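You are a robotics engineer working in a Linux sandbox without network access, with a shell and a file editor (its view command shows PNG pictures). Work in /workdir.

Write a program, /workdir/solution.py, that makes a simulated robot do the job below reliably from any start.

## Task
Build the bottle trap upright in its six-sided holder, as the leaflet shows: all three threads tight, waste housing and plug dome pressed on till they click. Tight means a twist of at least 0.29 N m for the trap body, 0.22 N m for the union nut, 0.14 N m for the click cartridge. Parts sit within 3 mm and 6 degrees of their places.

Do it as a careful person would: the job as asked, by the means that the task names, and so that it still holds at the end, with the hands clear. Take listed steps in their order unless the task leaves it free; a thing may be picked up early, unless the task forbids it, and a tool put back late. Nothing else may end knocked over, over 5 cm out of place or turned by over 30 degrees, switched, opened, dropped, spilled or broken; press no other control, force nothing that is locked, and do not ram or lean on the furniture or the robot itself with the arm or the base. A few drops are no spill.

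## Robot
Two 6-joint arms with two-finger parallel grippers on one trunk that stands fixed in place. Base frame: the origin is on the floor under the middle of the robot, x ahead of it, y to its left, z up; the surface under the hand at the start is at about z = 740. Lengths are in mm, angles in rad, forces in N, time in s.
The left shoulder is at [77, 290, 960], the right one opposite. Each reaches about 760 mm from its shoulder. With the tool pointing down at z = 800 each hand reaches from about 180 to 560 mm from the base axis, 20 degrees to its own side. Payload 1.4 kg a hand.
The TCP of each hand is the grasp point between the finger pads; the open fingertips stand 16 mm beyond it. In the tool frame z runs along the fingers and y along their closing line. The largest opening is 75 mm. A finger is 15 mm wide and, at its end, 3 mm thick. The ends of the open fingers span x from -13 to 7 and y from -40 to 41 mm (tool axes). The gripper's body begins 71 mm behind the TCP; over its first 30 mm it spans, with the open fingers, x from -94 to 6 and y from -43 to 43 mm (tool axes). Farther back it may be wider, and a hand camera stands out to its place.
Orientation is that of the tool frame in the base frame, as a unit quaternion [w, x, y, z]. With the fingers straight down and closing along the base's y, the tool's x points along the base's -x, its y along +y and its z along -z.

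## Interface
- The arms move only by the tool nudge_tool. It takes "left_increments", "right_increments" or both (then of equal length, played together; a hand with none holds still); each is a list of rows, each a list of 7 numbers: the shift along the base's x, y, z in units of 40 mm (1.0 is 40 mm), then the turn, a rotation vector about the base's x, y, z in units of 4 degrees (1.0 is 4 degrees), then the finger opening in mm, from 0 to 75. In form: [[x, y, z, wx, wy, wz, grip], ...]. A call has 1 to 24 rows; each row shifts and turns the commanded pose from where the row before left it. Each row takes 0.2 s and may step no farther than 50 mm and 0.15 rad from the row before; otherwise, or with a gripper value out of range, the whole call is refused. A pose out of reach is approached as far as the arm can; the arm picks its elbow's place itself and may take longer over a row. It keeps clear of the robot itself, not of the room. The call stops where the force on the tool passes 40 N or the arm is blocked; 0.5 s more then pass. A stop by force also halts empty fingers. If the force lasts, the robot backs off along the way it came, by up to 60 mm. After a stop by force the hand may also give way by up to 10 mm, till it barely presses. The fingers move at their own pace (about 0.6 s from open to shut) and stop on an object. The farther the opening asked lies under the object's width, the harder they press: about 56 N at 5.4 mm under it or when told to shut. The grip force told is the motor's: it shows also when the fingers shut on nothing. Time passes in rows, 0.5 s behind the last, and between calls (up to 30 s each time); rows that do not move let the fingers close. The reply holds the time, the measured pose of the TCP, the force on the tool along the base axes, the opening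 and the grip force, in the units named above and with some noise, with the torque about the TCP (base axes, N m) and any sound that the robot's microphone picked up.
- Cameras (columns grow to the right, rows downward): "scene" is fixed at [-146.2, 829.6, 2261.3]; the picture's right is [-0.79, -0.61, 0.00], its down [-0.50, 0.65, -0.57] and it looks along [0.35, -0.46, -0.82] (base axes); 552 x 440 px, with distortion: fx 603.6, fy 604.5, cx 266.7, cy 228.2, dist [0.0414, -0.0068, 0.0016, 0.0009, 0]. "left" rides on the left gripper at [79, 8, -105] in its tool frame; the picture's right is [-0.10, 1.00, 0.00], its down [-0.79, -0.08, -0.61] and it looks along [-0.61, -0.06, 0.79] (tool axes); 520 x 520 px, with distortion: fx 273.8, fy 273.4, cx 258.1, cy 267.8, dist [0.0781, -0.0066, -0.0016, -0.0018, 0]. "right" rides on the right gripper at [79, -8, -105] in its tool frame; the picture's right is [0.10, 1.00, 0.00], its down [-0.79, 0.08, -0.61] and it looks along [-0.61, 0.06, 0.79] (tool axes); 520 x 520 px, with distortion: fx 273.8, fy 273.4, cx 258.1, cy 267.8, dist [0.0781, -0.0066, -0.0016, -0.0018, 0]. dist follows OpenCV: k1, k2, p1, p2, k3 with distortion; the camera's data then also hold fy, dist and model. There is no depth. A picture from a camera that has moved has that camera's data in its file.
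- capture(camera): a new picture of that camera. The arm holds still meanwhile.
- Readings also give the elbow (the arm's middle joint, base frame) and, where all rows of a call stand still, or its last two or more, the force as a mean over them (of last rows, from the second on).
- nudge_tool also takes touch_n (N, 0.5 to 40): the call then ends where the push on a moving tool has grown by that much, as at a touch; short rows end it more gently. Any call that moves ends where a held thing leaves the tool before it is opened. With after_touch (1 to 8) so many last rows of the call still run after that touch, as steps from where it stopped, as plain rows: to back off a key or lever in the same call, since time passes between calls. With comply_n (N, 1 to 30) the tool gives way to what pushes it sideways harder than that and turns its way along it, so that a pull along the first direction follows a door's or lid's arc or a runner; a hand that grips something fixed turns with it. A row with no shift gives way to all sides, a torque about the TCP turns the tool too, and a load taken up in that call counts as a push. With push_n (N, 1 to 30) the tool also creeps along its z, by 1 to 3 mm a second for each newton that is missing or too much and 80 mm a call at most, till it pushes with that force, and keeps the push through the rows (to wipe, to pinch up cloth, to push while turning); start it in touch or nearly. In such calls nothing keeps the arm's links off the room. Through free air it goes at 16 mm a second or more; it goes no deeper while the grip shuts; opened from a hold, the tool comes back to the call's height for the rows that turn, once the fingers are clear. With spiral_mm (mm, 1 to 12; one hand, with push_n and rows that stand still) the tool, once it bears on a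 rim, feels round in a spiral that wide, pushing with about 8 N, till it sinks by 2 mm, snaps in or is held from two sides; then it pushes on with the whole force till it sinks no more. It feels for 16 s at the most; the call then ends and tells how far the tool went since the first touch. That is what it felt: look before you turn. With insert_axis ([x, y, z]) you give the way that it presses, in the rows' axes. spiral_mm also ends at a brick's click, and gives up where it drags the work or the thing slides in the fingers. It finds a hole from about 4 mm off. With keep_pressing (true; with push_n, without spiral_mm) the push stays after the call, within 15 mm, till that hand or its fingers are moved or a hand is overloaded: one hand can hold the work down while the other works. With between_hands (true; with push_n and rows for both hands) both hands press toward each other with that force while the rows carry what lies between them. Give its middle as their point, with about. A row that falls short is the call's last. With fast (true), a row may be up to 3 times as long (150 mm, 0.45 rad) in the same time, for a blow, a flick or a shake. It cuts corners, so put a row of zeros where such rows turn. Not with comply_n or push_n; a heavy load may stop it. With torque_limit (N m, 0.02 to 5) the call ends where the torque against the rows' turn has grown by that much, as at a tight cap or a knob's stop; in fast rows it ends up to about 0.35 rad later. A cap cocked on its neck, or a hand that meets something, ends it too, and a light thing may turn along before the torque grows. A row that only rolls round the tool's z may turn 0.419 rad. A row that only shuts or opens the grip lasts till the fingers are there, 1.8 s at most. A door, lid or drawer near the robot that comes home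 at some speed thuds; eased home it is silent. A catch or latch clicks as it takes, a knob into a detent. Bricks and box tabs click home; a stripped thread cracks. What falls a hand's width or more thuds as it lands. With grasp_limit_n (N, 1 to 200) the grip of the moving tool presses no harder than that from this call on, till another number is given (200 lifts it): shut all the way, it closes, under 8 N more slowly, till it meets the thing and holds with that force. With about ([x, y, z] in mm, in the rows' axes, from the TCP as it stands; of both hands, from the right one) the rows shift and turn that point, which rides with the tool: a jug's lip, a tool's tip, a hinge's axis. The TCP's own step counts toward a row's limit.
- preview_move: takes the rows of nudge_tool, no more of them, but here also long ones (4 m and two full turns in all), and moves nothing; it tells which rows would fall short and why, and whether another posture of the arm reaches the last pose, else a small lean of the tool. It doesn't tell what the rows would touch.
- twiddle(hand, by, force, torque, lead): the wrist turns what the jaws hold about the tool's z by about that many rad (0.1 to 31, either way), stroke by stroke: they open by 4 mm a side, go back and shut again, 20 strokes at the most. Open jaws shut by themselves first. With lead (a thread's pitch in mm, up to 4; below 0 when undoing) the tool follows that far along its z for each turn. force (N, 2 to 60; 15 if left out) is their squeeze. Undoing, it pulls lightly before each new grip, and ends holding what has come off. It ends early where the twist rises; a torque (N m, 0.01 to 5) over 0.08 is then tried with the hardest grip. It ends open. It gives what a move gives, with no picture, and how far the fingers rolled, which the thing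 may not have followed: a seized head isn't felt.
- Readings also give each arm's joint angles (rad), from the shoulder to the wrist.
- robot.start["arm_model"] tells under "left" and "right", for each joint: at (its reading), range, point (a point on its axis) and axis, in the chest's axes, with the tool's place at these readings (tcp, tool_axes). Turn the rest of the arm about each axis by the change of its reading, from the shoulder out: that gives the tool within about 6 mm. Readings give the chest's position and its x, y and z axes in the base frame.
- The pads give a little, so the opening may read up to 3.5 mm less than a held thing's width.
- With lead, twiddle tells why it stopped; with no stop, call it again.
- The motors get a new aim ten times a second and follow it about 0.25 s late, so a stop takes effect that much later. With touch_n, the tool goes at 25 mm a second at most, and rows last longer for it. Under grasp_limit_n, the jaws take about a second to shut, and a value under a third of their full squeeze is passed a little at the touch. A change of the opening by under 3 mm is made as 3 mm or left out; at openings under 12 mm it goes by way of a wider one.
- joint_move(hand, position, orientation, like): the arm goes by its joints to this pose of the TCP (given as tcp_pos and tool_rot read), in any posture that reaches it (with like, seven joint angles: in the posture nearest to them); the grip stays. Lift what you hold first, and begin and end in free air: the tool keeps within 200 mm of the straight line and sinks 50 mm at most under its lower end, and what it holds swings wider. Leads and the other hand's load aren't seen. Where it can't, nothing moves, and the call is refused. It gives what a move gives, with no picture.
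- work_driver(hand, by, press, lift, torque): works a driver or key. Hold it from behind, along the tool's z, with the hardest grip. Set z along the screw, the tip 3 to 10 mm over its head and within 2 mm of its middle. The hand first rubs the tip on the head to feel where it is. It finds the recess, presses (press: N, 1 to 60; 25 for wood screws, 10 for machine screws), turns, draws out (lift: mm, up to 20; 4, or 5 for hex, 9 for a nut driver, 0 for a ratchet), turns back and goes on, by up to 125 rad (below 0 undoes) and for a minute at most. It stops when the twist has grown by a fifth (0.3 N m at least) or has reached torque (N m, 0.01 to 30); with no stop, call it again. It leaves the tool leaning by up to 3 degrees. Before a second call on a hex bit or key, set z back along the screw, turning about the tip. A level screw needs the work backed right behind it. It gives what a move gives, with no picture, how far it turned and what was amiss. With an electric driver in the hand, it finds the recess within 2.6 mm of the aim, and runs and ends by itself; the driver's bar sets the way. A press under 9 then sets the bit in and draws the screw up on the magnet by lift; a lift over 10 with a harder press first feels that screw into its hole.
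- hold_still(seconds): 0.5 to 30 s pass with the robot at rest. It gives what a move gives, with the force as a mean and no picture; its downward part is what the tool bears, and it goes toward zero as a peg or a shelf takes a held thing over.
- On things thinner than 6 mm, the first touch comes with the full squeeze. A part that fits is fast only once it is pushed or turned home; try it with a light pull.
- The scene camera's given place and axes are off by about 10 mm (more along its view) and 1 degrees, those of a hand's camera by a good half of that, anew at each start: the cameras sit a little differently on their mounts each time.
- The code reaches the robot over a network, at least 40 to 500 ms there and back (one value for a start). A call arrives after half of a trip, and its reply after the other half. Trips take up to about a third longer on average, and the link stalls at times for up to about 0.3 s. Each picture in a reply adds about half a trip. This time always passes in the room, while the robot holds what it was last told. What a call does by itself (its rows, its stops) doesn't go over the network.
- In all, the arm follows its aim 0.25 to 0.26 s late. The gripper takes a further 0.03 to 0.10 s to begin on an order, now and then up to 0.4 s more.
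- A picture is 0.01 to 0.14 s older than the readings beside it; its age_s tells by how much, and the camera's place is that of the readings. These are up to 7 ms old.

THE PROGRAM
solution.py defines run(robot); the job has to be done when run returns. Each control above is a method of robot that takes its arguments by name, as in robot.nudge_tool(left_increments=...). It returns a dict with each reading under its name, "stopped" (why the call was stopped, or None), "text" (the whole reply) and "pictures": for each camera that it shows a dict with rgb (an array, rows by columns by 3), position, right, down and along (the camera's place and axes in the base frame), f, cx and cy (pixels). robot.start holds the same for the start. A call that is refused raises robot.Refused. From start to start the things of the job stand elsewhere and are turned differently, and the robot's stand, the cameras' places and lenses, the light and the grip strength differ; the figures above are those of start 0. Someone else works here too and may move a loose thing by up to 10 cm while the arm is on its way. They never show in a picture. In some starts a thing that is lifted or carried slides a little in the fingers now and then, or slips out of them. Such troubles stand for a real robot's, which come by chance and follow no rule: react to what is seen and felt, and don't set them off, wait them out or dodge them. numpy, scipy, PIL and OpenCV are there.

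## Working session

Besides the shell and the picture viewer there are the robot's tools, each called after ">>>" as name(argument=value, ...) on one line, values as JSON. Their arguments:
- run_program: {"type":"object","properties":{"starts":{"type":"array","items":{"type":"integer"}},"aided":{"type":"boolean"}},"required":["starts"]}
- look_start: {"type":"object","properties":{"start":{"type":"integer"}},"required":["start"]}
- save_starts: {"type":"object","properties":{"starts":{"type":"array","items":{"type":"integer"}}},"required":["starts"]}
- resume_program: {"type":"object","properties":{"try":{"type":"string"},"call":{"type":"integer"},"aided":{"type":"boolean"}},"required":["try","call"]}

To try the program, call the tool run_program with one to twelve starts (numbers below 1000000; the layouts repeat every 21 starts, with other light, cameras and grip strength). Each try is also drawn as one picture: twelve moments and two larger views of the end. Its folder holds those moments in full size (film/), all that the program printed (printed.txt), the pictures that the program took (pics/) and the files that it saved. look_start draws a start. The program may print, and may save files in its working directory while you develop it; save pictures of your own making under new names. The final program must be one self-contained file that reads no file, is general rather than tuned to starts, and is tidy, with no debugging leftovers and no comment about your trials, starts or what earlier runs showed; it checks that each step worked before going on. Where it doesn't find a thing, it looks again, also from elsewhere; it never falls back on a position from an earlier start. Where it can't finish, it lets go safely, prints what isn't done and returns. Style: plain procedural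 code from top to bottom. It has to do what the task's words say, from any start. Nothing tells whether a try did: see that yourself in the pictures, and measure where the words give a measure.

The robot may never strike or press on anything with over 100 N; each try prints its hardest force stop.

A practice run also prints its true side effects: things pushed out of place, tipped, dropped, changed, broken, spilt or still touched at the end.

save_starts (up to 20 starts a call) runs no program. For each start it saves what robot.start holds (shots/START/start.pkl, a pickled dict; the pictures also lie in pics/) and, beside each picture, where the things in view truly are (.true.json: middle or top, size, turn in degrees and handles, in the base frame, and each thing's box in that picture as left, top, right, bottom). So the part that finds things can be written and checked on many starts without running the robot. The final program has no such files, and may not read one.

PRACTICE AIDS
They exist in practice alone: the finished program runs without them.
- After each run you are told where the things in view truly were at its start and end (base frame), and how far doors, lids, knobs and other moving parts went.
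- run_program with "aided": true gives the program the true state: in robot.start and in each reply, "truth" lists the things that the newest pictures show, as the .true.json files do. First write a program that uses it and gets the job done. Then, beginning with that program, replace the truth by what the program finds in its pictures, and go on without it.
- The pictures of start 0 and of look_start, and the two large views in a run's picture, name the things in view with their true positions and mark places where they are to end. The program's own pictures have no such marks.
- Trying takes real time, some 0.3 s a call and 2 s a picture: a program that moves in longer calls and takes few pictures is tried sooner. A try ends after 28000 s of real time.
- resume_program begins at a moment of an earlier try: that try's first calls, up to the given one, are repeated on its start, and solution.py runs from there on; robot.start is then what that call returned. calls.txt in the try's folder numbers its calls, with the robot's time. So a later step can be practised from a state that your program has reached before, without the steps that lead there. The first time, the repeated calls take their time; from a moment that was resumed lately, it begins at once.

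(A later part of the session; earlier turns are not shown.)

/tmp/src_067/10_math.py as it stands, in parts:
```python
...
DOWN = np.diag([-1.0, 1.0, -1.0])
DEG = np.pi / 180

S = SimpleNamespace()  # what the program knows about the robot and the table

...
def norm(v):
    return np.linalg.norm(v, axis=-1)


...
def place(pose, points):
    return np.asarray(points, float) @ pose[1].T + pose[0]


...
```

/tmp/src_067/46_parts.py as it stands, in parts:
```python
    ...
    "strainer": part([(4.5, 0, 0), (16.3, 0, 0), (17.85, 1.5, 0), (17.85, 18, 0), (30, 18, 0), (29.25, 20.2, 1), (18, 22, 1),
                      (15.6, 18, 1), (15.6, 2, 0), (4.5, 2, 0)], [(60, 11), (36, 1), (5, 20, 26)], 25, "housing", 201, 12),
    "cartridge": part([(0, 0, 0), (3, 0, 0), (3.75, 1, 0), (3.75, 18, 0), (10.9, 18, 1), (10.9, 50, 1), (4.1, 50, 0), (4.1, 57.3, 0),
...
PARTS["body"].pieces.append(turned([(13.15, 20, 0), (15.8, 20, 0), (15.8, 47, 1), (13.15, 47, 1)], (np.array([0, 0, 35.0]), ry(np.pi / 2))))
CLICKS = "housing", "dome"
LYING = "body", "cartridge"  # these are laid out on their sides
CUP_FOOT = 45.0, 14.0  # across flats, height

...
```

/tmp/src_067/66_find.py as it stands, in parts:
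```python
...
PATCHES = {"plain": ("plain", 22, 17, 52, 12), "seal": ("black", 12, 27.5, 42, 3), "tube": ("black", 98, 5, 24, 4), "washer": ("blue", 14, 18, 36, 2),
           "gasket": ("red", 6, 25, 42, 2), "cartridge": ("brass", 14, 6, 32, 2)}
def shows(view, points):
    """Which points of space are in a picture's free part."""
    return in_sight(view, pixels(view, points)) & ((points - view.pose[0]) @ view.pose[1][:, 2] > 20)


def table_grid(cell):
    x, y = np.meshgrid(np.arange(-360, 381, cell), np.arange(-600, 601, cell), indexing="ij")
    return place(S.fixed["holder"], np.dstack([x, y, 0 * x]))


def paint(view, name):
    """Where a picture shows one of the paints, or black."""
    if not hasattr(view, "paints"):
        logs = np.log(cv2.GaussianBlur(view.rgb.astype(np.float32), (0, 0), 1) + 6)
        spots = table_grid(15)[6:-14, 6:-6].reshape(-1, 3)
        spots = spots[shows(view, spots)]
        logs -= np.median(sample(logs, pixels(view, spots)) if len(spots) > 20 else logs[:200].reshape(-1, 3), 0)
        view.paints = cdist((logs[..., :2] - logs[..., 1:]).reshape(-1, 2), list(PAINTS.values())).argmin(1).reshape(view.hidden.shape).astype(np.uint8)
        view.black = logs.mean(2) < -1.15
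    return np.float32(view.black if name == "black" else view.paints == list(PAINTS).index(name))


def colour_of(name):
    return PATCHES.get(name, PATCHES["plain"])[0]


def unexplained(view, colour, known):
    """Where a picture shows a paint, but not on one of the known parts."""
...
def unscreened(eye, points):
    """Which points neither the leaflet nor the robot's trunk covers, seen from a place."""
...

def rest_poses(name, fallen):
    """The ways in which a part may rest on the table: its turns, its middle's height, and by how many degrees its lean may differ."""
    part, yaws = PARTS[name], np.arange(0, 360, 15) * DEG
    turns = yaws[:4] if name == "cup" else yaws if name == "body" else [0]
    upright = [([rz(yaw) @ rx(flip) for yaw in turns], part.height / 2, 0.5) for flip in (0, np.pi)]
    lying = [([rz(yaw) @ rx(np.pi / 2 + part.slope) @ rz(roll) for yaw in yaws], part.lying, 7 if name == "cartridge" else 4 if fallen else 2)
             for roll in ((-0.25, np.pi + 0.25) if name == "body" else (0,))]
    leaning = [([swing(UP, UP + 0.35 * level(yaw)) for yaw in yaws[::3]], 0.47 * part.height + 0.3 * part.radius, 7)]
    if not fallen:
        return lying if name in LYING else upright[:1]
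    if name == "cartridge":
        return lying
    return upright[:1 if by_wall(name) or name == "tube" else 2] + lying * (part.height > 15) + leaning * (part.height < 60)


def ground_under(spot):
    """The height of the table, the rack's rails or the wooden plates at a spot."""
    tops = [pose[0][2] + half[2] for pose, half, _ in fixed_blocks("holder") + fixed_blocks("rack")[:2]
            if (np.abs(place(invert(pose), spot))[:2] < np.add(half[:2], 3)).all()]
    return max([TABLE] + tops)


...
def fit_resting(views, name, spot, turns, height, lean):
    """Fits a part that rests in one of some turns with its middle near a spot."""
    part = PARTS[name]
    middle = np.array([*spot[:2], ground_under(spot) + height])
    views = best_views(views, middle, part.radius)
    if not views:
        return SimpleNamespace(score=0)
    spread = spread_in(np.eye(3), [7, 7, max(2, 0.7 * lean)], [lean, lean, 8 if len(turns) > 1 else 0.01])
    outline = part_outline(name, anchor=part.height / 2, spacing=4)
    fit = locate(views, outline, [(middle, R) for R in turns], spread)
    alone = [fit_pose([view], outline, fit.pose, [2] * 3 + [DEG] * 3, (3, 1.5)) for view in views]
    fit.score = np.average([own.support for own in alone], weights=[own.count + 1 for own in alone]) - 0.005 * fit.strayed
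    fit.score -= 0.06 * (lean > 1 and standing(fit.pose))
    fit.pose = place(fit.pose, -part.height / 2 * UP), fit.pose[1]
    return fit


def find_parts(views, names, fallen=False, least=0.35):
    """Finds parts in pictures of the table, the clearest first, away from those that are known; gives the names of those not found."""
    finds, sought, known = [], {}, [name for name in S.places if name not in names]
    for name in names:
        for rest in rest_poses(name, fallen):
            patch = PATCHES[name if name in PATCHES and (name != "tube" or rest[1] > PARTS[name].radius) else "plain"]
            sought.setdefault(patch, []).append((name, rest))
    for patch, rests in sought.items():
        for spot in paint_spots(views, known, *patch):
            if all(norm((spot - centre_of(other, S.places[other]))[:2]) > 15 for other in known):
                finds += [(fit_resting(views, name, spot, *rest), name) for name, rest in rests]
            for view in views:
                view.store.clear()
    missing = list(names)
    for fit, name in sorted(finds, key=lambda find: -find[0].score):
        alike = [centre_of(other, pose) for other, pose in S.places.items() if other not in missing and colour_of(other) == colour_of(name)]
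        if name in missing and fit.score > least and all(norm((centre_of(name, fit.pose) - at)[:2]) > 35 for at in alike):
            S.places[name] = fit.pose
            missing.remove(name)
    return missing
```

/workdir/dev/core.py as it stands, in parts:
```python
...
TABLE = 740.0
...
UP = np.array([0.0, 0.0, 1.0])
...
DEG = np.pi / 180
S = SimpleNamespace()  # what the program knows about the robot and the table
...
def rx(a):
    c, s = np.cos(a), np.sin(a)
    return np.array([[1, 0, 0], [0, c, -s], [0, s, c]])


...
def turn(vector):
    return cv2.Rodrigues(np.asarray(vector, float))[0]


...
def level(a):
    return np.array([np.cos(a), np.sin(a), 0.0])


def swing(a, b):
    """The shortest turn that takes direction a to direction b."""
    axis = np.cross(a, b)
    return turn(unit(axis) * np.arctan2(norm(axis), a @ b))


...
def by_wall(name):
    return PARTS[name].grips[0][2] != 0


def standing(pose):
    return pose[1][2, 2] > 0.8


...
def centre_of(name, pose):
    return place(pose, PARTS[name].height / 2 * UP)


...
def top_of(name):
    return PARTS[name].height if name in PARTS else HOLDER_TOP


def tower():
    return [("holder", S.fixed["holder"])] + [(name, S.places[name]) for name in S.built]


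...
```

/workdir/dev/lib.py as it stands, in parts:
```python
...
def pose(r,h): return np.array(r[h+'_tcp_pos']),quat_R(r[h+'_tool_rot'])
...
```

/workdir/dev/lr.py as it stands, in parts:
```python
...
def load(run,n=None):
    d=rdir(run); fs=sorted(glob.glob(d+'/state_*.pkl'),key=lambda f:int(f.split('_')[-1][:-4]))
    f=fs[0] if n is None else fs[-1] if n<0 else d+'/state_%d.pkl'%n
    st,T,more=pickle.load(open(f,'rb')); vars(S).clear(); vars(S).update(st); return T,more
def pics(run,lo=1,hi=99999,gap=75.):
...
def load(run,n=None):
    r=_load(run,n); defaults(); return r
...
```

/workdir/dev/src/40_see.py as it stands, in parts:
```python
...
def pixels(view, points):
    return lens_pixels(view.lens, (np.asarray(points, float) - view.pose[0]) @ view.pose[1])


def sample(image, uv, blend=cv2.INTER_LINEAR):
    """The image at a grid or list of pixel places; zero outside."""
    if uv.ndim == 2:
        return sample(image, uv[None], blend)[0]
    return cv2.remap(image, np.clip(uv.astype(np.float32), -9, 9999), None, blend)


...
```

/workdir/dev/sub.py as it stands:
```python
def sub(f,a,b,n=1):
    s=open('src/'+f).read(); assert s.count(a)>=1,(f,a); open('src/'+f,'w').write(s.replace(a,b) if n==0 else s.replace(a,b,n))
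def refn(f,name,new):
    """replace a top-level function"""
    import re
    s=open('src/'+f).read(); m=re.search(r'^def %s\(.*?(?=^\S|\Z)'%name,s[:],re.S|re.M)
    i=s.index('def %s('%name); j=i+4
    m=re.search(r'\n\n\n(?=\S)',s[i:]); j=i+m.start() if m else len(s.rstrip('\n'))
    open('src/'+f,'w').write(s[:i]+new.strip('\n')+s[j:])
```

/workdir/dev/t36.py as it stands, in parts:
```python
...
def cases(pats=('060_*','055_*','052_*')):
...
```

```bash
cd /workdir/dev; cat t38.py; cat t41.py; cat sm.sh; cat lg.sh; cat t35.py
```

```text
import sys; A=sys.argv[1:]; sys.argv=sys.argv[:1]
exec(open('t36.py').read().split("if __name__")[0])
F=[]; _fr=fit_resting
def fit_resting(views,name,spot,turns,*a):
    f=_fr(views,name,spot,turns,*a); F.append(f); return f
for i,c in enumerate(cases(('060_*','055_*'))):
    tag='%s:%d'%(c.run[-2:],c.k)
    if not (tag in A or c.name in A or A[0] in '01' and i%2==int(A[0])): continue
    load(c.run,c.k); S.places.pop(c.name,None); V=pics(c.run,c.k+1,c.ends[min(1,len(c.ends)-1)]); F.clear(); t=time.time()
    m=find_parts(V,[c.name],True); G=sorted([f for f in F if f.score],key=lambda f:-f.score)
    print(tag,'%-9s'%c.name,'tilt',int(c.t[3]),len(V),'MISS' if m else '',' | '.join('%.2f d%.0f t%.0f'%(f.score,norm(centre_of(c.name,f.pose)[:2]-c.t[:2]),np.arccos(f.pose[1][2,2].clip(-1,1))/DEG) for f in G[:4]),'(%d, %.0fs)'%(len(F),time.time()-t),flush=True)
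import sys; A=sys.argv[1:]; sys.argv=sys.argv[:1]
exec(open('t36.py').read().split("if __name__")[0])
def wtxt(p): return '%s%d/%d/%d'%(p[1][0],p[2][0],round(p[2][2]/DEG),round(p[2][3]/DEG))
for i,c in enumerate(cases(('060_*','055_*'))):
    tag='%s:%d'%(c.run[-2:],c.k); name=c.name
    if not (tag in A or c.name in A or A[0] in '01' and i%2==int(A[0])): continue
    load(c.run,c.k); S.places.pop(name,None); V=pics(c.run,c.k+1,c.ends[min(1,len(c.ends)-1)]); t=time.time(); mid=np.r_[c.t[:2],760]
    S.places[name]=max((fit_resting(V,name,mid,*r) for r in rest_poses(name,True)),key=lambda f:f.score).pose
    txt='tilt %d/%d'%(c.t[3],np.arccos(S.places[name][1][2,2].clip(-1,1))/DEG)
    for k in range(4):
        o=pick_options(name); d=plan_direct(name,o); w=d[0]
        if w>(0.3,0.1,0,0)[k]: txt+=' direct %.2f %s'%(w,wtxt(d)); break
        if not o: txt+=' NONE'; break
        p=plan_move(name,o); txt+=' (%.2f|%.2f)mv'%(w,o[0][0])
        if len(p)<2: txt+='FAIL'; break
        S.places[name]=p[3]; txt+=wtxt(p)+'>%d'%(np.arccos(p[3][1][2,2].clip(-1,1))/DEG)
    print(tag,name,txt,'%.0fs'%(time.time()-t),flush=True)
#!/bin/bash
# sm.sh RUN : one-line-per-step summary
python3 - "$@" <<'PY'
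import sys,re
for run in sys.argv[1:]:
    out=[]
    for l in open(f'/workdir/runs/{run}/log.txt'):
        w=l.split()
        if len(w)<2 or not w[0].isdigit(): continue
        if w[1]=='=====' and w[2]=='build_in': out.append(f'| {w[0]} {w[3].upper()}')
        elif w[1]=='=====' and w[2]=='shift_part': out.append('mv:'+w[3])
        elif w[1]=='taken' and w[2]=='False': out.append(f'miss@{w[0]}')
        elif w[1]=='lowered': out.append('L' if float(w[2])>float(w[4])-3 else f'l{float(w[2]):.0f}')
        elif w[1]=='PRESS': out.append('PR')
        elif w[1]=='SEAT': out.append('s'+w[3][1:])
        elif w[1]=='TROUBLE': out.append(f'TR@{w[0]}')
        elif w[1]=='FIND': out.append(f'FIND@{w[0]}')
        elif w[1]=='screwed': out.append(w[3]+'deg')
        elif w[1]=='pressed': out.append('click' if w[2]=='True' else 'NOCLICK')
        elif w[1]=='!!' and 'snap' not in l:
            t='F!'+w[0] if 'force' in l else 'oa' if 'other arm' in l else 'rb' if "robot's body" in l else '!'+w[0]
            if t!=out[-1] if out else True: out.append(t)
        elif w[1]=='END': out.append(f'| END {w[0]} {w[3]}')
    print(run,' '.join(out))
PY
#!/bin/bash
# lg.sh RUN from to [pattern to drop]
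awk -v a=$2 -v b=$3 '$1+0>=a && $1+0<=b' /workdir/runs/$1/log.txt | grep -v "${4:-^$}" | sed 's/  */ /g; s/\[ /[/g; s/ \]/]/g' | cut -c1-${W:-200}
exec(open('lr.py').read())
import sys
# t35.py RUN state x,y,z r k k k ... : raw crops round a point
run,st=sys.argv[1],int(sys.argv[2]); c=np.array(list(map(float,sys.argv[3].split(',')))); r=float(sys.argv[4]); ks=list(map(int,sys.argv[5:]))
load(run,st)
V=[v for v in pics(run,min(ks),max(ks)) if v.k in ks]; ims=[]
for v in V:
    im=crop_draw(v,c,r,[],size=400); cv2.putText(im,'%d %s'%(v.k,v.hand[0]),(3,14),0,.5,(255,255,0),1); ims.append(im)
while len(ims)%4: ims.append(0*ims[0])
cv2.imwrite('a.png',np.vstack([np.hstack(ims[k:k+4]) for k in range(0,len(ims),4)])[...,::-1])
```

```bash
cd /workdir/dev; export OMP_NUM_THREADS=1; cat t36.py; cat dv.py; ./sm.sh 068_start99 068_start102; W=170 ./lg.sh 068_start99 170 260 "reg \|see " | head -50
```

```text
exec(open('lr.py').read())
import sys,re
def cases(pats=('060_*','055_*','052_*')):
    out=[]
    for pat in pats:
      for d in sorted(glob.glob('/workdir/runs/'+pat)):
        run=d.split('/')[-1]; L=open(d+'/log.txt').read().split('\n')
        for i,l in enumerate(L):
            if 'FIND AGAIN' in l and ('dropped' in L[i-2] or 'slipped' in L[i-2]):
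                k=int(l.split()[0]); name=l.split()[3]
                near=np.array(re.search(r'\[([^\]]*)\]',l).group(1).split(),float)
                ends=[int(m.split()[0]) for m in L[i+1:i+5] if m.split()[1:2]==['found']]
                later=[m for m in L[i+1:] if 'T[%s '%name in m]
                t=re.search(r'T\[\w+ \[(.*?), (.*?)\] yaw (.*?) tilt (.*?) z \[(.*?), (.*?)\]',later[0] if later else l)
                out.append(SimpleNamespace(run=run,k=k,name=name,near=near,ends=sorted(set(ends)),t=np.array(t.groups(),float)))
    return out
if __name__=='__main__':
    ims=[]
    for c in cases():
        if '%s:%d'%(c.run[-2:],c.k) in sys.argv[1:]:
            load(c.run,c.k); V=pics(c.run,c.k+1,c.ends[-1]); mid=np.r_[c.t[:2],c.t[4:].mean()]
            print(c.run,c.name,c.near,c.t,[v.k for v in V])
            for v in ([v for v in V if shows(v,mid[None])[0]]+V)[:3]:
                im=crop_draw(v,mid,80,[],size=260); cv2.putText(im,'%s %d'%(c.run[-2:],v.k),(3,14),0,.5,(255,255,0),1); ims.append(im)
    while len(ims)%6: ims.append(0*ims[0])
    cv2.imwrite('a.png',np.vstack([np.hstack(ims[k:k+6]) for k in range(0,len(ims),6)])[...,::-1])
for _f in ('core','dbg'): exec(compile(open(f'/workdir/dev/{_f}.py').read(),f'/workdir/dev/{_f}.py','exec'))
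068_start99 | 85 CUP !101 TR@101 | 101 CUP FIND@101 mv:cup L L s.75 | 188 SEAL !201 TR@201 | 201 SEAL FIND@201 miss@263 miss@289 mv:seal miss@302 miss@322 mv:seal miss@338 mv:seal l2 FIND@373 miss@425 mv:seal l8 TR@457 | 457 SEAL s.21 s.23 s.22 s.18 s.18 TR@514 | 514 SEAL FIND@514 TR@562 | 562 SEAL FIND@562 TR@610 | 610 SEAL FIND@610 TR@654 | END 656 cpu744
068_start102 | 86 CUP L s.67 | 149 SEAL s.48 s.48 | 190 BODY L s.60 739deg s.70 | 278 TUBE L s.66 | 342 WASHER L s.59 | 403 NUT l20 l21 l22 l20 L s.64 736deg s.71 | 624 HOUSING mv:housing l10 L click s.62 | 710 GASKET FIND@714 miss@725 F!741 s.52 s.52 | 762 STRAINER !786 TR@786 | 786 STRAINER FIND@786 mv:strainer l11 FIND@834 TR@884 | 884 STRAINER FIND@884 TR@933 | 933 STRAINER FIND@933 TR@985 | 985 STRAINER FIND@985 TR@1037 | 1037 STRAINER FIND@1037 mv:strainer TR@1089 | END 1091 cpu672
 183 lowered 14.5 of 13.0 at [515. 102.9 787.1] lag [1.3 0.9 -1.5] F [0.3, -0.5, 4.8] T [0.01, 0.05, -0.01] gap 55.2
 186 ===== check_seat cup left t315 cpu112
 188 SEAT cup 0.75 [1.3 -0.2 -1.4] [0.9 0.5]
 188 ===== build_in seal t315 cpu113
 188 direct seal 372 0.58
 188 take seal left 0 [285. 30. 0.] q2 1.06
 192 resting seal 14 0.87/126 [0.3 -1.7 -1.5] [-0. 0.2 0.] T[seal [467.0, -69.0] yaw -91.0 tilt 0 z [754.0, 758.0]]
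 195 resting seal 4 0.82/112 [-0. -0.7 0.4] [-0.1 0.2 0.] T[seal [467.0, -69.0] yaw -91.0 tilt 0 z [754.0, 758.0]]
 200 held seal 0.82/107 [0.1 0.2 0.5] [0.1 0.9 -0.] gap 2.9 T[seal [463.0, -57.0] yaw -90.0 tilt 1 z [802.0, 808.0]]
 200 taken True gap 2.9
 200 ===== put_in seal left t340 cpu118
 201 !! stopped in row 8 (left hand): the held thing left the tool; the commanded pose is now the measured one stopped in row 8 (left hand): the held thing left the tool;
 201 TROUBLE the seal slipped out of the fingers
 201 ===== build_in seal t344 cpu118
 201 FIND AGAIN seal [516. 99. 838.] T[seal [511.0, 80.0] yaw -32.0 tilt 71 z [752.0, 825.0]]
 206 found 2 missing ['seal'] seal 0.24
 214 found 6 missing ['seal'] seal 0.00
 246 found 22 missing ['seal'] seal 0.09
 246 found 22 missing [] seal 0.37[468. -148. 761.] body 0.67[300. 131. 767.] tube 0.49[408. 529. 788.] washer 0.81[462. -156. 757.] nut 0.67[401. 58. 751.] housing 0.74[
 246 found again [468. -148. 759.] [0.21 -0.24 0.95] T[seal [511.0, 80.0] yaw -32.0 tilt 71 z [752.0, 825.0]]
 246 direct seal 181 0.49
 246 take seal left 0 [315. 56. 0.] q2 1.08
 250 resting seal 14 0.34/120 [3.6 2.2 -0.7] [1. -1.2 16.4] T[seal [511.0, 80.0] yaw -32.0 tilt 71 z [752.0, 825.0]]
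 255 resting seal 4 0.29/87 [-0.7 0.7 -2.9] [0.4 -0.5 -1.5] T[seal [511.0, 80.0] yaw -32.0 tilt 71 z [752.0, 825.0]]
 259 resting seal 4 0.33/88 [0.3 0.1 0.1] [-0.1 0.1 0.4] T[seal [511.0, 80.0] yaw -32.0 tilt 71 z [752.0, 825.0]]
```

```bash
cd /workdir/dev; export OMP_NUM_THREADS=1; grep capture ../runs/068_start99/calls.txt | awk '$1>201 && $1<216 {printf "%s ",$1}'; python3 t35.py 068_start99 201 511,80,788 70 $(grep capture ../runs/068_start99/calls.txt | awk '$1>201 && $1<216 {printf "%s ",$1}')
```

```text
204 206 208 210 212 214 
```

View /workdir/dev/a.png

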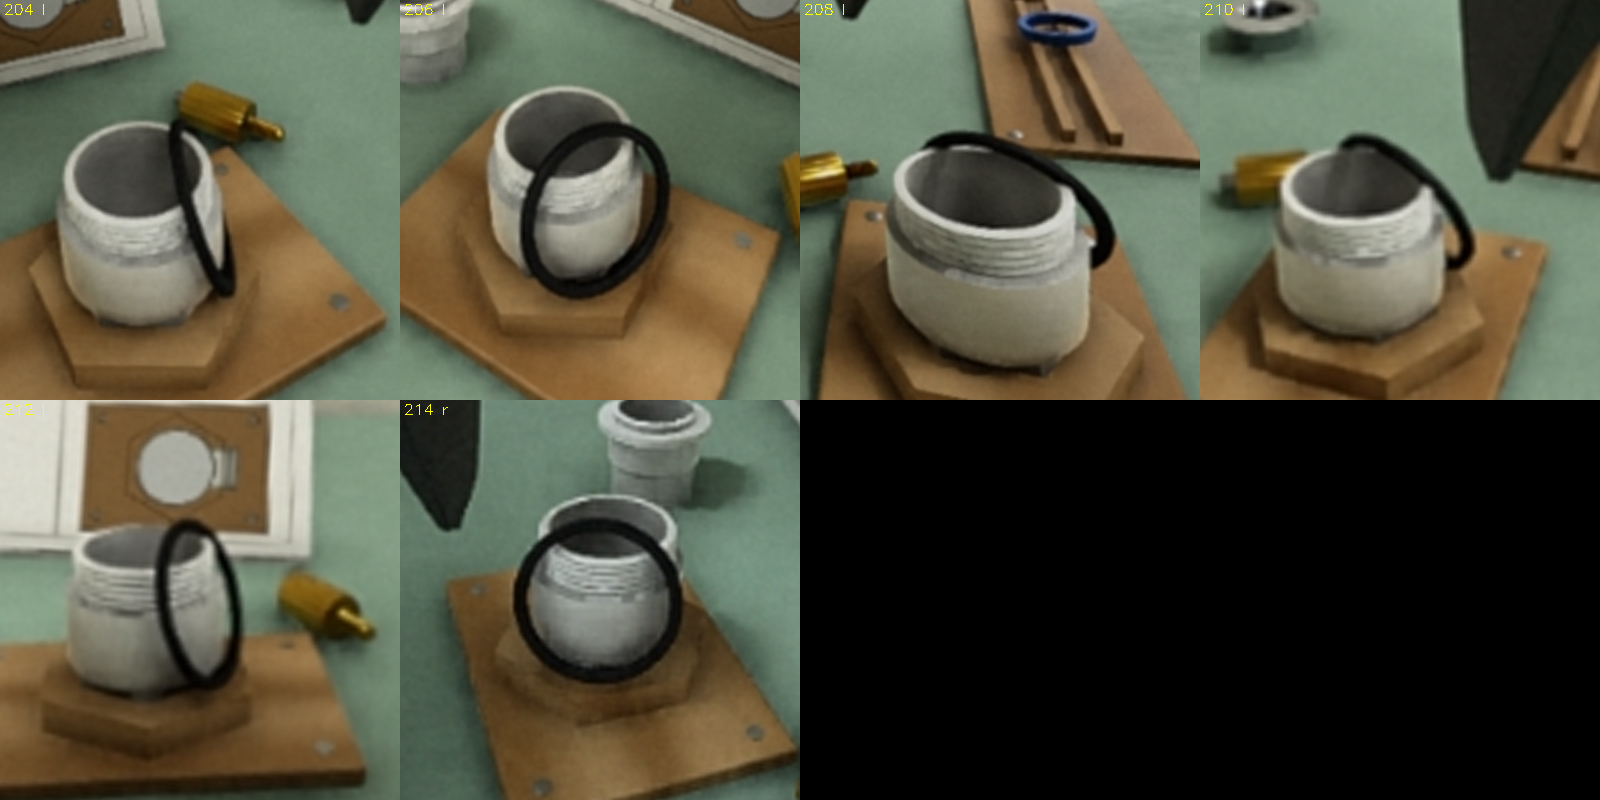

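```bash
cd /workdir/dev; export OMP_NUM_THREADS=1; cp -r src /tmp/src_068; python3 - <<'E'
exec(open('sub.py').read())
sub('46_parts.py','[(60, 11), (36, 1), (5, 20, 26)], 25, "housing", 201, 12),','[(60, 11), (36, 1), (5, 20, 26)], 25, "housing", 201, 12, 20, -0.58),')
sub('46_parts.py','CLICKS = "housing", "dome"\n','CLICKS = "housing", "dome"\nRINGS = "seal", "washer", "gasket"\n')
sub('66_find.py','view.black = logs.mean(2) < -1.15','view.black = logs.max(2) < -1.0')
sub('66_find.py','''def rest_poses(name, fallen):''','''def ring_guess(views, name, known):
    """Where and at what lean a ring covers its paint best in all pictures: its middle and its turn. Random guesses are bred for that."""
    masks = [cv2.GaussianBlur(unexplained(view, colour_of(name), known), (0, 0), 1.5) for view in views]
    radius, random = PATCHES[name][2], np.random.default_rng(0)
    circle = radius * np.array([level(a) for a in np.arange(16) * np.pi / 8])

    def painted(points):
        total, count = 0, 0.7
        for view, mask in zip(views, masks):
            seen = shows(view, points) & unscreened(view.pose[0], points)
            total, count = total + seen * sample(mask, pixels(view, points)), count + seen
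        return total / count

    top = max(pose[0][2] + top_of(other) for other, pose in tower()) + 60
    grid = np.vstack([table_grid(5) + z * UP for z in np.arange(3, top - TABLE, 7)])
    chances = painted(grid).ravel() ** 6 + 1e-12
    turns = Rotation.random(12000, random_state=0)
    middles = grid.reshape(-1, 3)[random.choice(len(chances), len(turns), p=chances / chances.sum())] + turns.apply(circle[0])
    for noise in (3, 2, 1.5, 1, 0.7, 0):
        rims = circle @ np.swapaxes(turns.as_matrix(), 1, 2)
        on, within, without = (painted(middles[:, None] + size * rims) for size in (1, 0.6, 1.4))
        best = np.repeat(np.argsort(np.sqrt(on).mean(1) - within.mean(1) - without.mean(1))[::-1][:100], 20)
        middles = middles[best] + noise * random.normal(size=(len(best), 3))
        turns = Rotation.from_rotvec(noise / radius * random.normal(size=(len(best), 3))) * turns[best]
    axis = turns[0].apply(UP)
    return middles[0], swing(UP, axis * np.sign(axis[2]))


def rest_poses(name, fallen):''')
sub('66_find.py','''    missing = list(names)
    for fit, name in sorted''','''    for name in (name for name in names if fallen and name in RINGS):
        middle, R = ring_guess(views, name, known)
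        finds += [(fit_resting(views, name, middle, [R @ rx(flip)], middle[2] - ground_under(middle), 4), name) for flip in (0, np.pi)[:2 - by_wall(name)]]
    missing = list(names)
    for fit, name in sorted''')
E
./build.sh xlog.py
cat > t45.py <<'E'
import sys; A=sys.argv[1:]; sys.argv=sys.argv[:1]
exec(open('t36.py').read().split("if __name__")[0])
for i,c in enumerate(cases(('060_*','055_*','052_*','068_*'))):
    if c.name not in RINGS: continue
    for e in c.ends[:2]:
        load(c.run,c.k); S.places.pop(c.name,None); V=pics(c.run,c.k+1,e); t=time.time()
        m,R=ring_guess(V,c.name,list(S.places)); t=time.time()-t
        f=fit_resting(V,c.name,m,[R],m[2]-ground_under(m),4)
        print(c.run,c.k,c.name,len(V),'truth',c.t,'guess',m.round(),'tilt %.0f'%(np.arccos(R[2,2])/DEG),'fit %.2f'%f.score,*([centre_of(c.name,f.pose).round(),'%.0f'%(np.arccos(f.pose[1][2,2])/DEG)] if f.score else []),'%.1fs'%t,flush=True)
E
python3 t45.py
```

```text
060_start85 438 washer 2 truth [ 544. -216.  -95.    0.  740.  748.] guess [ 543. -215.  746.] tilt 1 fit 0.64 [ 544. -215.  744.] 1 1.4s
060_start85 979 gasket 2 truth [473. -66. 160. 169. 738. 761.] guess [475. -64. 747.] tilt 14 fit 0.67 [475. -64. 748.] 11 1.5s
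060_start86 156 seal 2 truth [486.   7. -75.   9. 739. 754.] guess [483.   5. 747.] tilt 9 fit 0.67 [484.   5. 747.] 9 0.9s
060_start86 549 washer 2 truth [526. -70.  13. 180. 740. 748.] guess [525. -71. 743.] tilt 2 fit 0.42 [525. -72. 742.] 1 1.4s
060_start88 184 seal 2 truth [493. -19.  63. 165. 738. 761.] guess [490. -18. 748.] tilt 89 fit 0.45 [490. -19. 747.] 88 0.9s
060_start88 509 washer 2 truth [ 499. -116.  -83.  180.  746.  754.] guess [ 499. -117.  748.] tilt 2 fit 0.49 [ 498. -117.  749.] 2 1.4s
060_start90 279 seal 2 truth [ 489. -160. -135.   14.  738.  760.] guess [ 488. -162.  748.] tilt 14 fit 0.83 [ 488. -162.  748.] 15 1.0s
060_start91 161 seal 2 truth [ 484.  -69. -118.   15.  739.  760.] guess [485. -69. 747.] tilt 15 fit 0.86 [485. -69. 748.] 16 0.9s
060_start91 476 washer 2 truth [ 554. -172.   53.    0.  740.  748.] guess [ 550. -185.  762.] tilt 12 fit 0.26 [ 552. -186.  762.] 14 1.5s
060_start91 831 gasket 2 truth [ 357. -301.  107.    0.  740.  748.] guess [ 357. -301.  746.] tilt 2 fit 0.60 [ 357. -301.  745.] 2 1.6s
060_start92 174 seal 2 truth [ 392. -288.  -73.  180.  740.  744.] guess [ 392. -288.  742.] tilt 2 fit 0.66 [ 391. -288.  741.] 1 0.9s
060_start93 269 seal 2 truth [478.   0. -96.   0. 740. 744.] guess [478.  -4. 739.] tilt 3 fit 0.69 [478.  -5. 739.] 3 1.0s
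060_start93 685 washer 2 truth [598. -80. 150.   0. 740. 748.] guess [597. -83. 742.] tilt 3 fit 0.65 [598. -83. 741.] 1 1.4s
060_start95 194 seal 2 truth [ 453. -103.  -81.   17.  746.  774.] guess [ 452. -105.  759.] tilt 14 fit 0.83 [ 452. -106.  760.] 16 0.9s
068_start99 201 seal 2 truth [511.  80. -32.  71. 752. 825.] guess [509.  79. 788.] tilt 70 fit 0.76 [509.  80. 786.] 71 1.0s
068_start99 201 seal 6 truth [511.  80. -32.  71. 752. 825.] guess [509.  79. 787.] tilt 71 fit 0.64 [509.  79. 787.] 72 2.7s
```

```bash
cd /workdir/dev; export OMP_NUM_THREADS=1; python3 - <<'E'
exec(open('sub.py').read())
refn('66_find.py','ring_guess','''
def paint_share(views, masks, points):
    """For a grid of points, the share of the pictures in which a mask covers each; few pictures count for less."""
    total, count = 0, 0.7
    for view, mask in zip(views, masks):
        seen = shows(view, points) & unscreened(view.pose[0], points)
        total, count = total + seen * sample(mask, pixels(view, points)), count + seen
    return total / count * (points[..., 2] > TABLE - 4)


def ring_guess(views, name, known):
    """Where and at what lean a ring covers its paint best: its middle and its turn. Random guesses are bred for that."""
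    masks = [cv2.GaussianBlur(unexplained(view, colour_of(name), known), (0, 0), 1.5) for view in views]
    radius, random = PATCHES[name][2], np.random.default_rng(0)
    top = max(pose[0][2] + top_of(other) for other, pose in tower()) + 60
    grid = np.vstack([table_grid(5) + z * UP for z in np.arange(3, top - TABLE, 7)])
    chances = paint_share(views, masks, grid).ravel() ** 6 + 1e-12
    turns = Rotation.random(12000, random_state=0)
    middles = grid.reshape(-1, 3)[random.choice(len(chances), len(turns), p=chances / chances.sum())] + turns.apply([radius, 0, 0])
    for noise in (3, 2, 1.5, 1, 0.7, 0):
        rims = radius * CIRCLE @ np.swapaxes(turns.as_matrix(), 1, 2)
        on, within, without = (paint_share(views, masks, middles[:, None] + size * rims) for size in (1, 0.6, 1.4))
        best = np.repeat(np.argsort((within + without - np.sqrt(on)).mean(1))[:100], 20)
        middles = middles[best] + noise * random.normal(size=(len(best), 3))
        turns = Rotation.from_rotvec(noise / radius * random.normal(size=(len(best), 3))) * turns[best]
    axis = turns[0].apply(UP)
    return middles[0], swing(UP, axis * np.sign(axis[2]))
''')
sub('10_math.py','DEG = np.pi / 180\n','DEG = np.pi / 180\nCIRCLE = np.array([[np.cos(a), np.sin(a), 0] for a in np.arange(16) * np.pi / 8])\n')
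sub('66_find.py','''    fit.score -= 0.06 * (lean > 1 and standing(fit.pose))
''','''    fit.score -= 0.06 * (lean > 1 and standing(fit.pose))
    if name in RINGS:
        fit.share = paint_share(views, [paint(view, colour_of(name)) for view in views], place(fit.pose, PATCHES[name][2] * CIRCLE)).mean()
        fit.score *= min(fit.share / 0.3, 1)
''')
E
./build.sh xlog.py
cat > t45.py <<'E'
import sys; A=sys.argv[1:]; sys.argv=sys.argv[:1]
exec(open('t36.py').read().split("if __name__")[0])
F=[]; _fr=fit_resting
def fit_resting(views,name,spot,turns,*a):
    f=_fr(views,name,spot,turns,*a); F.append(f); return f
for i,c in enumerate(c for c in cases(('060_*','055_*','052_*','068_*')) if c.name in RINGS):
    if i%2!=int(A[0]): continue
    for e in c.ends[:2]:
        load(c.run,c.k); S.places.pop(c.name,None); V=pics(c.run,c.k+1,e); t=time.time(); F.clear()
        m=find_parts(V,[c.name],True); G=sorted([f for f in F if f.score],key=lambda f:-f.score)
        print(c.run,c.k,c.name,len(V),'tilt',int(c.t[3]),'MISS' if m else '',' | '.join('%.2f s%.2f d%.0f t%.0f'%(f.score,f.share,norm(centre_of(c.name,f.pose)[:2]-c.t[:2]),np.arccos(f.pose[1][2,2].clip(-1,1))/DEG) for f in G[:5]),'(%d, %.0fs)'%(len(F),time.time()-t),flush=True)
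E
python3 t45.py 0 > o1.txt & python3 t45.py 1 > o2.txt; wait; cat o1.txt o2.txt
```

```text
060_start85 438 washer 2 tilt 0  0.71 s0.74 d1 t0 | 0.65 s0.74 d1 t1 | 0.53 s0.74 d1 t177 | 0.51 s0.74 d0 t180 | 0.50 s0.73 d0 t10 (5, 3s)
060_start86 156 seal 2 tilt 9  0.67 s0.74 d3 t9 | 0.65 s0.74 d3 t9 | 0.58 s0.70 d2 t12 | 0.42 s0.49 d3 t0 | 0.40 s0.46 d4 t0 (7, 4s)
060_start88 184 seal 2 tilt 165  0.74 s0.74 d2 t15 | 0.41 s0.39 d23 t84 | 0.37 s0.29 d5 t0 (3, 2s)
060_start90 279 seal 2 tilt 14  0.83 s0.74 d2 t15 | 0.81 s0.74 d2 t15 | 0.41 s0.39 d3 t0 (3, 2s)
060_start91 476 washer 2 tilt 0  0.78 s0.71 d1 t0 | 0.78 s0.71 d1 t0 | 0.42 s0.41 d2 t11 | 0.42 s0.41 d3 t11 | 0.37 s0.56 d4 t180 (8, 3s)
060_start92 174 seal 2 tilt 180  0.71 s0.59 d1 t0 | 0.66 s0.59 d1 t1 | 0.37 s0.44 d7 t13 | 0.06 s0.04 d218 t20 | 0.06 s0.04 d218 t20 (7, 2s)
060_start93 685 washer 2 tilt 0  0.68 s0.74 d3 t0 | 0.60 s0.74 d3 t2 | 0.44 s0.30 d1 t164 | 0.42 s0.63 d9 t180 | 0.36 s0.61 d4 t10 (5, 3s)
068_start99 201 seal 2 tilt 71  0.74 s0.62 d2 t72 | 0.17 s0.18 d35 t0 | 0.13 s0.16 d32 t18 (3, 2s)
068_start99 201 seal 6 tilt 71  0.65 s0.57 d2 t72 (1, 3s)
060_start85 979 gasket 2 tilt 169  0.67 s0.74 d2 t11 | 0.64 s0.74 d2 t11 | 0.41 s0.66 d2 t0 | 0.38 s0.66 d2 t0 | 0.24 s0.39 d15 t22 (5, 4s)
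060_start86 549 washer 2 tilt 180  0.46 s0.66 d2 t0 | 0.44 s0.68 d1 t180 | 0.44 s0.70 d1 t174 | 0.40 s0.69 d2 t4 | 0.32 s0.62 d4 t11 (5, 3s)
060_start88 509 washer 2 tilt 180  0.62 s0.67 d1 t178 | 0.61 s0.66 d2 t180 | 0.61 s0.66 d2 t180 | 0.53 s0.65 d2 t0 | 0.53 s0.65 d2 t0 (8, 4s)
060_start91 161 seal 2 tilt 15  0.86 s0.74 d1 t16 | 0.85 s0.74 d1 t16 | 0.36 s0.35 d4 t0 | 0.18 s0.16 d250 t24 | 0.13 s0.33 d341 t0 (7, 3s)
060_start91 831 gasket 2 tilt 0  0.65 s0.74 d0 t0 | 0.60 s0.74 d0 t2 | 0.47 s0.66 d1 t9 (3, 3s)
060_start93 269 seal 2 tilt 0  0.70 s0.62 d4 t0 | 0.69 s0.60 d5 t2 | 0.43 s0.42 d4 t10 | 0.07 s0.14 d304 t0 | 0.06 s0.14 d304 t0 (7, 3s)
060_start95 194 seal 2 tilt 17  0.84 s0.74 d3 t16 | 0.62 s0.67 d3 t17 | 0.37 s0.33 d2 t0 (3, 2s)
```

```bash
cd /workdir/dev; export OMP_NUM_THREADS=1; sed -i 's/fit.share = paint_share/share = paint_share/; s/min(fit.share/min(share/' src/66_find.py; cat t4.py; cat sv.py; cat t10.py
```

```text
import sys
exec(open('sv.py').read().split("if __name__")[0])
for i in map(int,sys.argv[1:]):
    views,TP,T=load_survey(i); t=time.time(); views=[v for v in views if v.hand]
    find_leaflet(views); t1=time.time(); miss=find_parts(views,list(PARTS)); out=[]
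    for n in PARTS:
        c=centre_of(n,TP[n]); own=[f.score for f,m in S.finds if m==n and f.score and norm((centre_of(n,f.pose)-c)[:2])<12]
        rival=[f.score for f,m in S.finds if f.score and ((m==n)!=(norm((centre_of(m,f.pose)-c)[:2])<25))and(m==n or PATCHES.get(m)==PATCHES.get(n))]
        e=norm(centre_of(n,S.places[n])-c) if n in S.places else 999
        out.append('%s %.0f/%.0f%s'%(n[:3],100*max(own,default=0),100*max(rival,default=0),'' if e<7 else ' E%.0f'%e))
    b=np.arccos(np.clip(S.places['body'][1][:,2]@TP['body'][1][:,2],-1,1))/DEG,np.arccos(np.clip(S.places['body'][1][:,0]@TP['body'][1][:,0],-1,1))/DEG
    print(i,'|'.join(out),'b%.0f,%.0f'%b,'c',S.places['cartridge'][1][:,2],'%.0f+%.0fs'%(t1-t,time.time()-t1),len(S.finds),flush=True)
exec(open('dv.py').read())
import glob, json, time
SHORT={'trap cup':'cup','cup seal':'seal','trap body':'body','dip tube':'tube','cone washer':'washer','union nut':'nut','waste housing':'housing','basin gasket':'gasket','waste strainer':'strainer','click cartridge':'cartridge','plug dome':'dome'}
H={**{k:(520,100,0) for k in (2,4,9,10,11,14,15,19)},7:(520,50,0),**{k:(520,0,0) for k in (0,1,12,17)},6:(520,-50,0),8:(520,-100,0),18:(520,-100,0),5:(520,-300,0),13:(570,-150,0),**{k:(514.2,-228.6,-45) for k in (3,16,20)}}
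def truth_pose(n,t):
    c=np.array(t['centre'],float); R=rz(t['yaw']*DEG)
    if t['tilt']>45:
        if n=='body': R=R@rx(np.pi/2+.04)@rz(-0.25); return c-R@[8.5,0,36]+[0,0,0],R
        R=R@rx(np.pi/2); return c-R@[0,0,29],R
    if n=='cup': R=R@rz(np.pi/6)
    return np.array([*c[:2],t['foot_top_z'][0]]),R
def load_survey(i):
    d=glob.glob(f'/workdir/runs/03[78]_start{i}')[0]
    st,T,more=pickle.load(open(glob.glob(d+'/state_*.pkl')[0],'rb')); vars(S).clear(); vars(S).update(st); S.gap={h:75. for h in SIDE}
    views=[]
    for f in sorted(glob.glob(d+'/pics/*.png')):
        if f.split('/')[-1].startswith('000_'): continue
        j=json.load(open(f[:-4]+'.json')); j['rgb']=cv2.imread(f)[...,::-1].copy(); cam=f[:-4].split('_')[-1]
        views.append(make_view(j,cam if cam in SIDE else None))
    P=(np.array([*H[i%21][:2],740.]),rz(H[i%21][2]*DEG)); M=compose(S.fixed['holder'],invert(P))
    return views,{n:compose(M,truth_pose(n,t)) for n,t in T.items()},T
if __name__=='__main__':
    import sys
    views,TP,T=load_survey(int(sys.argv[1])); print(len(views),[v.hand and v.hand[0] for v in views])
    ims=[]
    for v in views[-17:-1]:
        im=v.rgb.copy()
        for n,p in TP.items():
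            P=trace(v,part_outline(n),p)[1]
            for u in P[::3]: cv2.circle(im,tuple(int(x) for x in u),0,(255,0,255),-1)
        ims.append(im[:400,20:500])
    montage(ims,4,'a.png')
exec(open('lr.py').read())
import sys
np.set_printoptions(suppress=True,linewidth=200)
def setup(i):
    S.fixed,S.places,S.errors=pickle.load(open(f'lay{i}.pkl','rb'))
    defaults(); S.unseen=False; S.built=[]; S.watcher=None; S.hold={}; S.leaflet_doubt=np.zeros(3); S.gap={h:75 for h in SIDE}; S.grip=dict(S.gap)
def wtxt(p): return '%s%d/%d/%d'%(p[1][0],p[2][0],round(p[2][2]/DEG),round(p[2][3]/DEG))
if __name__=='__main__':
  for i in map(int,sys.argv[1:]):
    setup(i); out=[]; t0=time.time()
    for name in PARTS:
        for other in list(PARTS)[len(S.built)+1:]:
            if in_the_way(other):
                o=pick_options(other); p=plan_move(other,o); out.append('EARLY(%s) %s %.2f %s'%(name,other,o[0][0],wtxt(p))); S.places[other]=p[3]
        txt=''; c=centre_of(name,S.places[name])
        for k in range(3):
            o=pick_options(name); d=plan_direct(name,o); w=d[0]
            if w>(0.3,0.1,0)[k]: break
            if not o: txt+=' NONE'; break
            p=plan_move(name,o); txt+=' (%.2f|%.2f)mv'%(w,o[0][0])
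            if len(p)<2: txt+='FAIL'; break
            S.places[name]=p[3]; txt+=wtxt(p)
        if txt or w<0.4 or name in('housing','dome') and d[2][2]>44*DEG: out.append('%s[r%d]%s %.2f %s'%(name,min(norm((c-shoulder(h))[:2]) for h in SIDE),txt,w,wtxt(d) if w else ''))
        S.places[name]=seat_pose(name); S.built.append(name)
    print(i,'; '.join(out),'%.0fs'%(time.time()-t0),flush=True)
```

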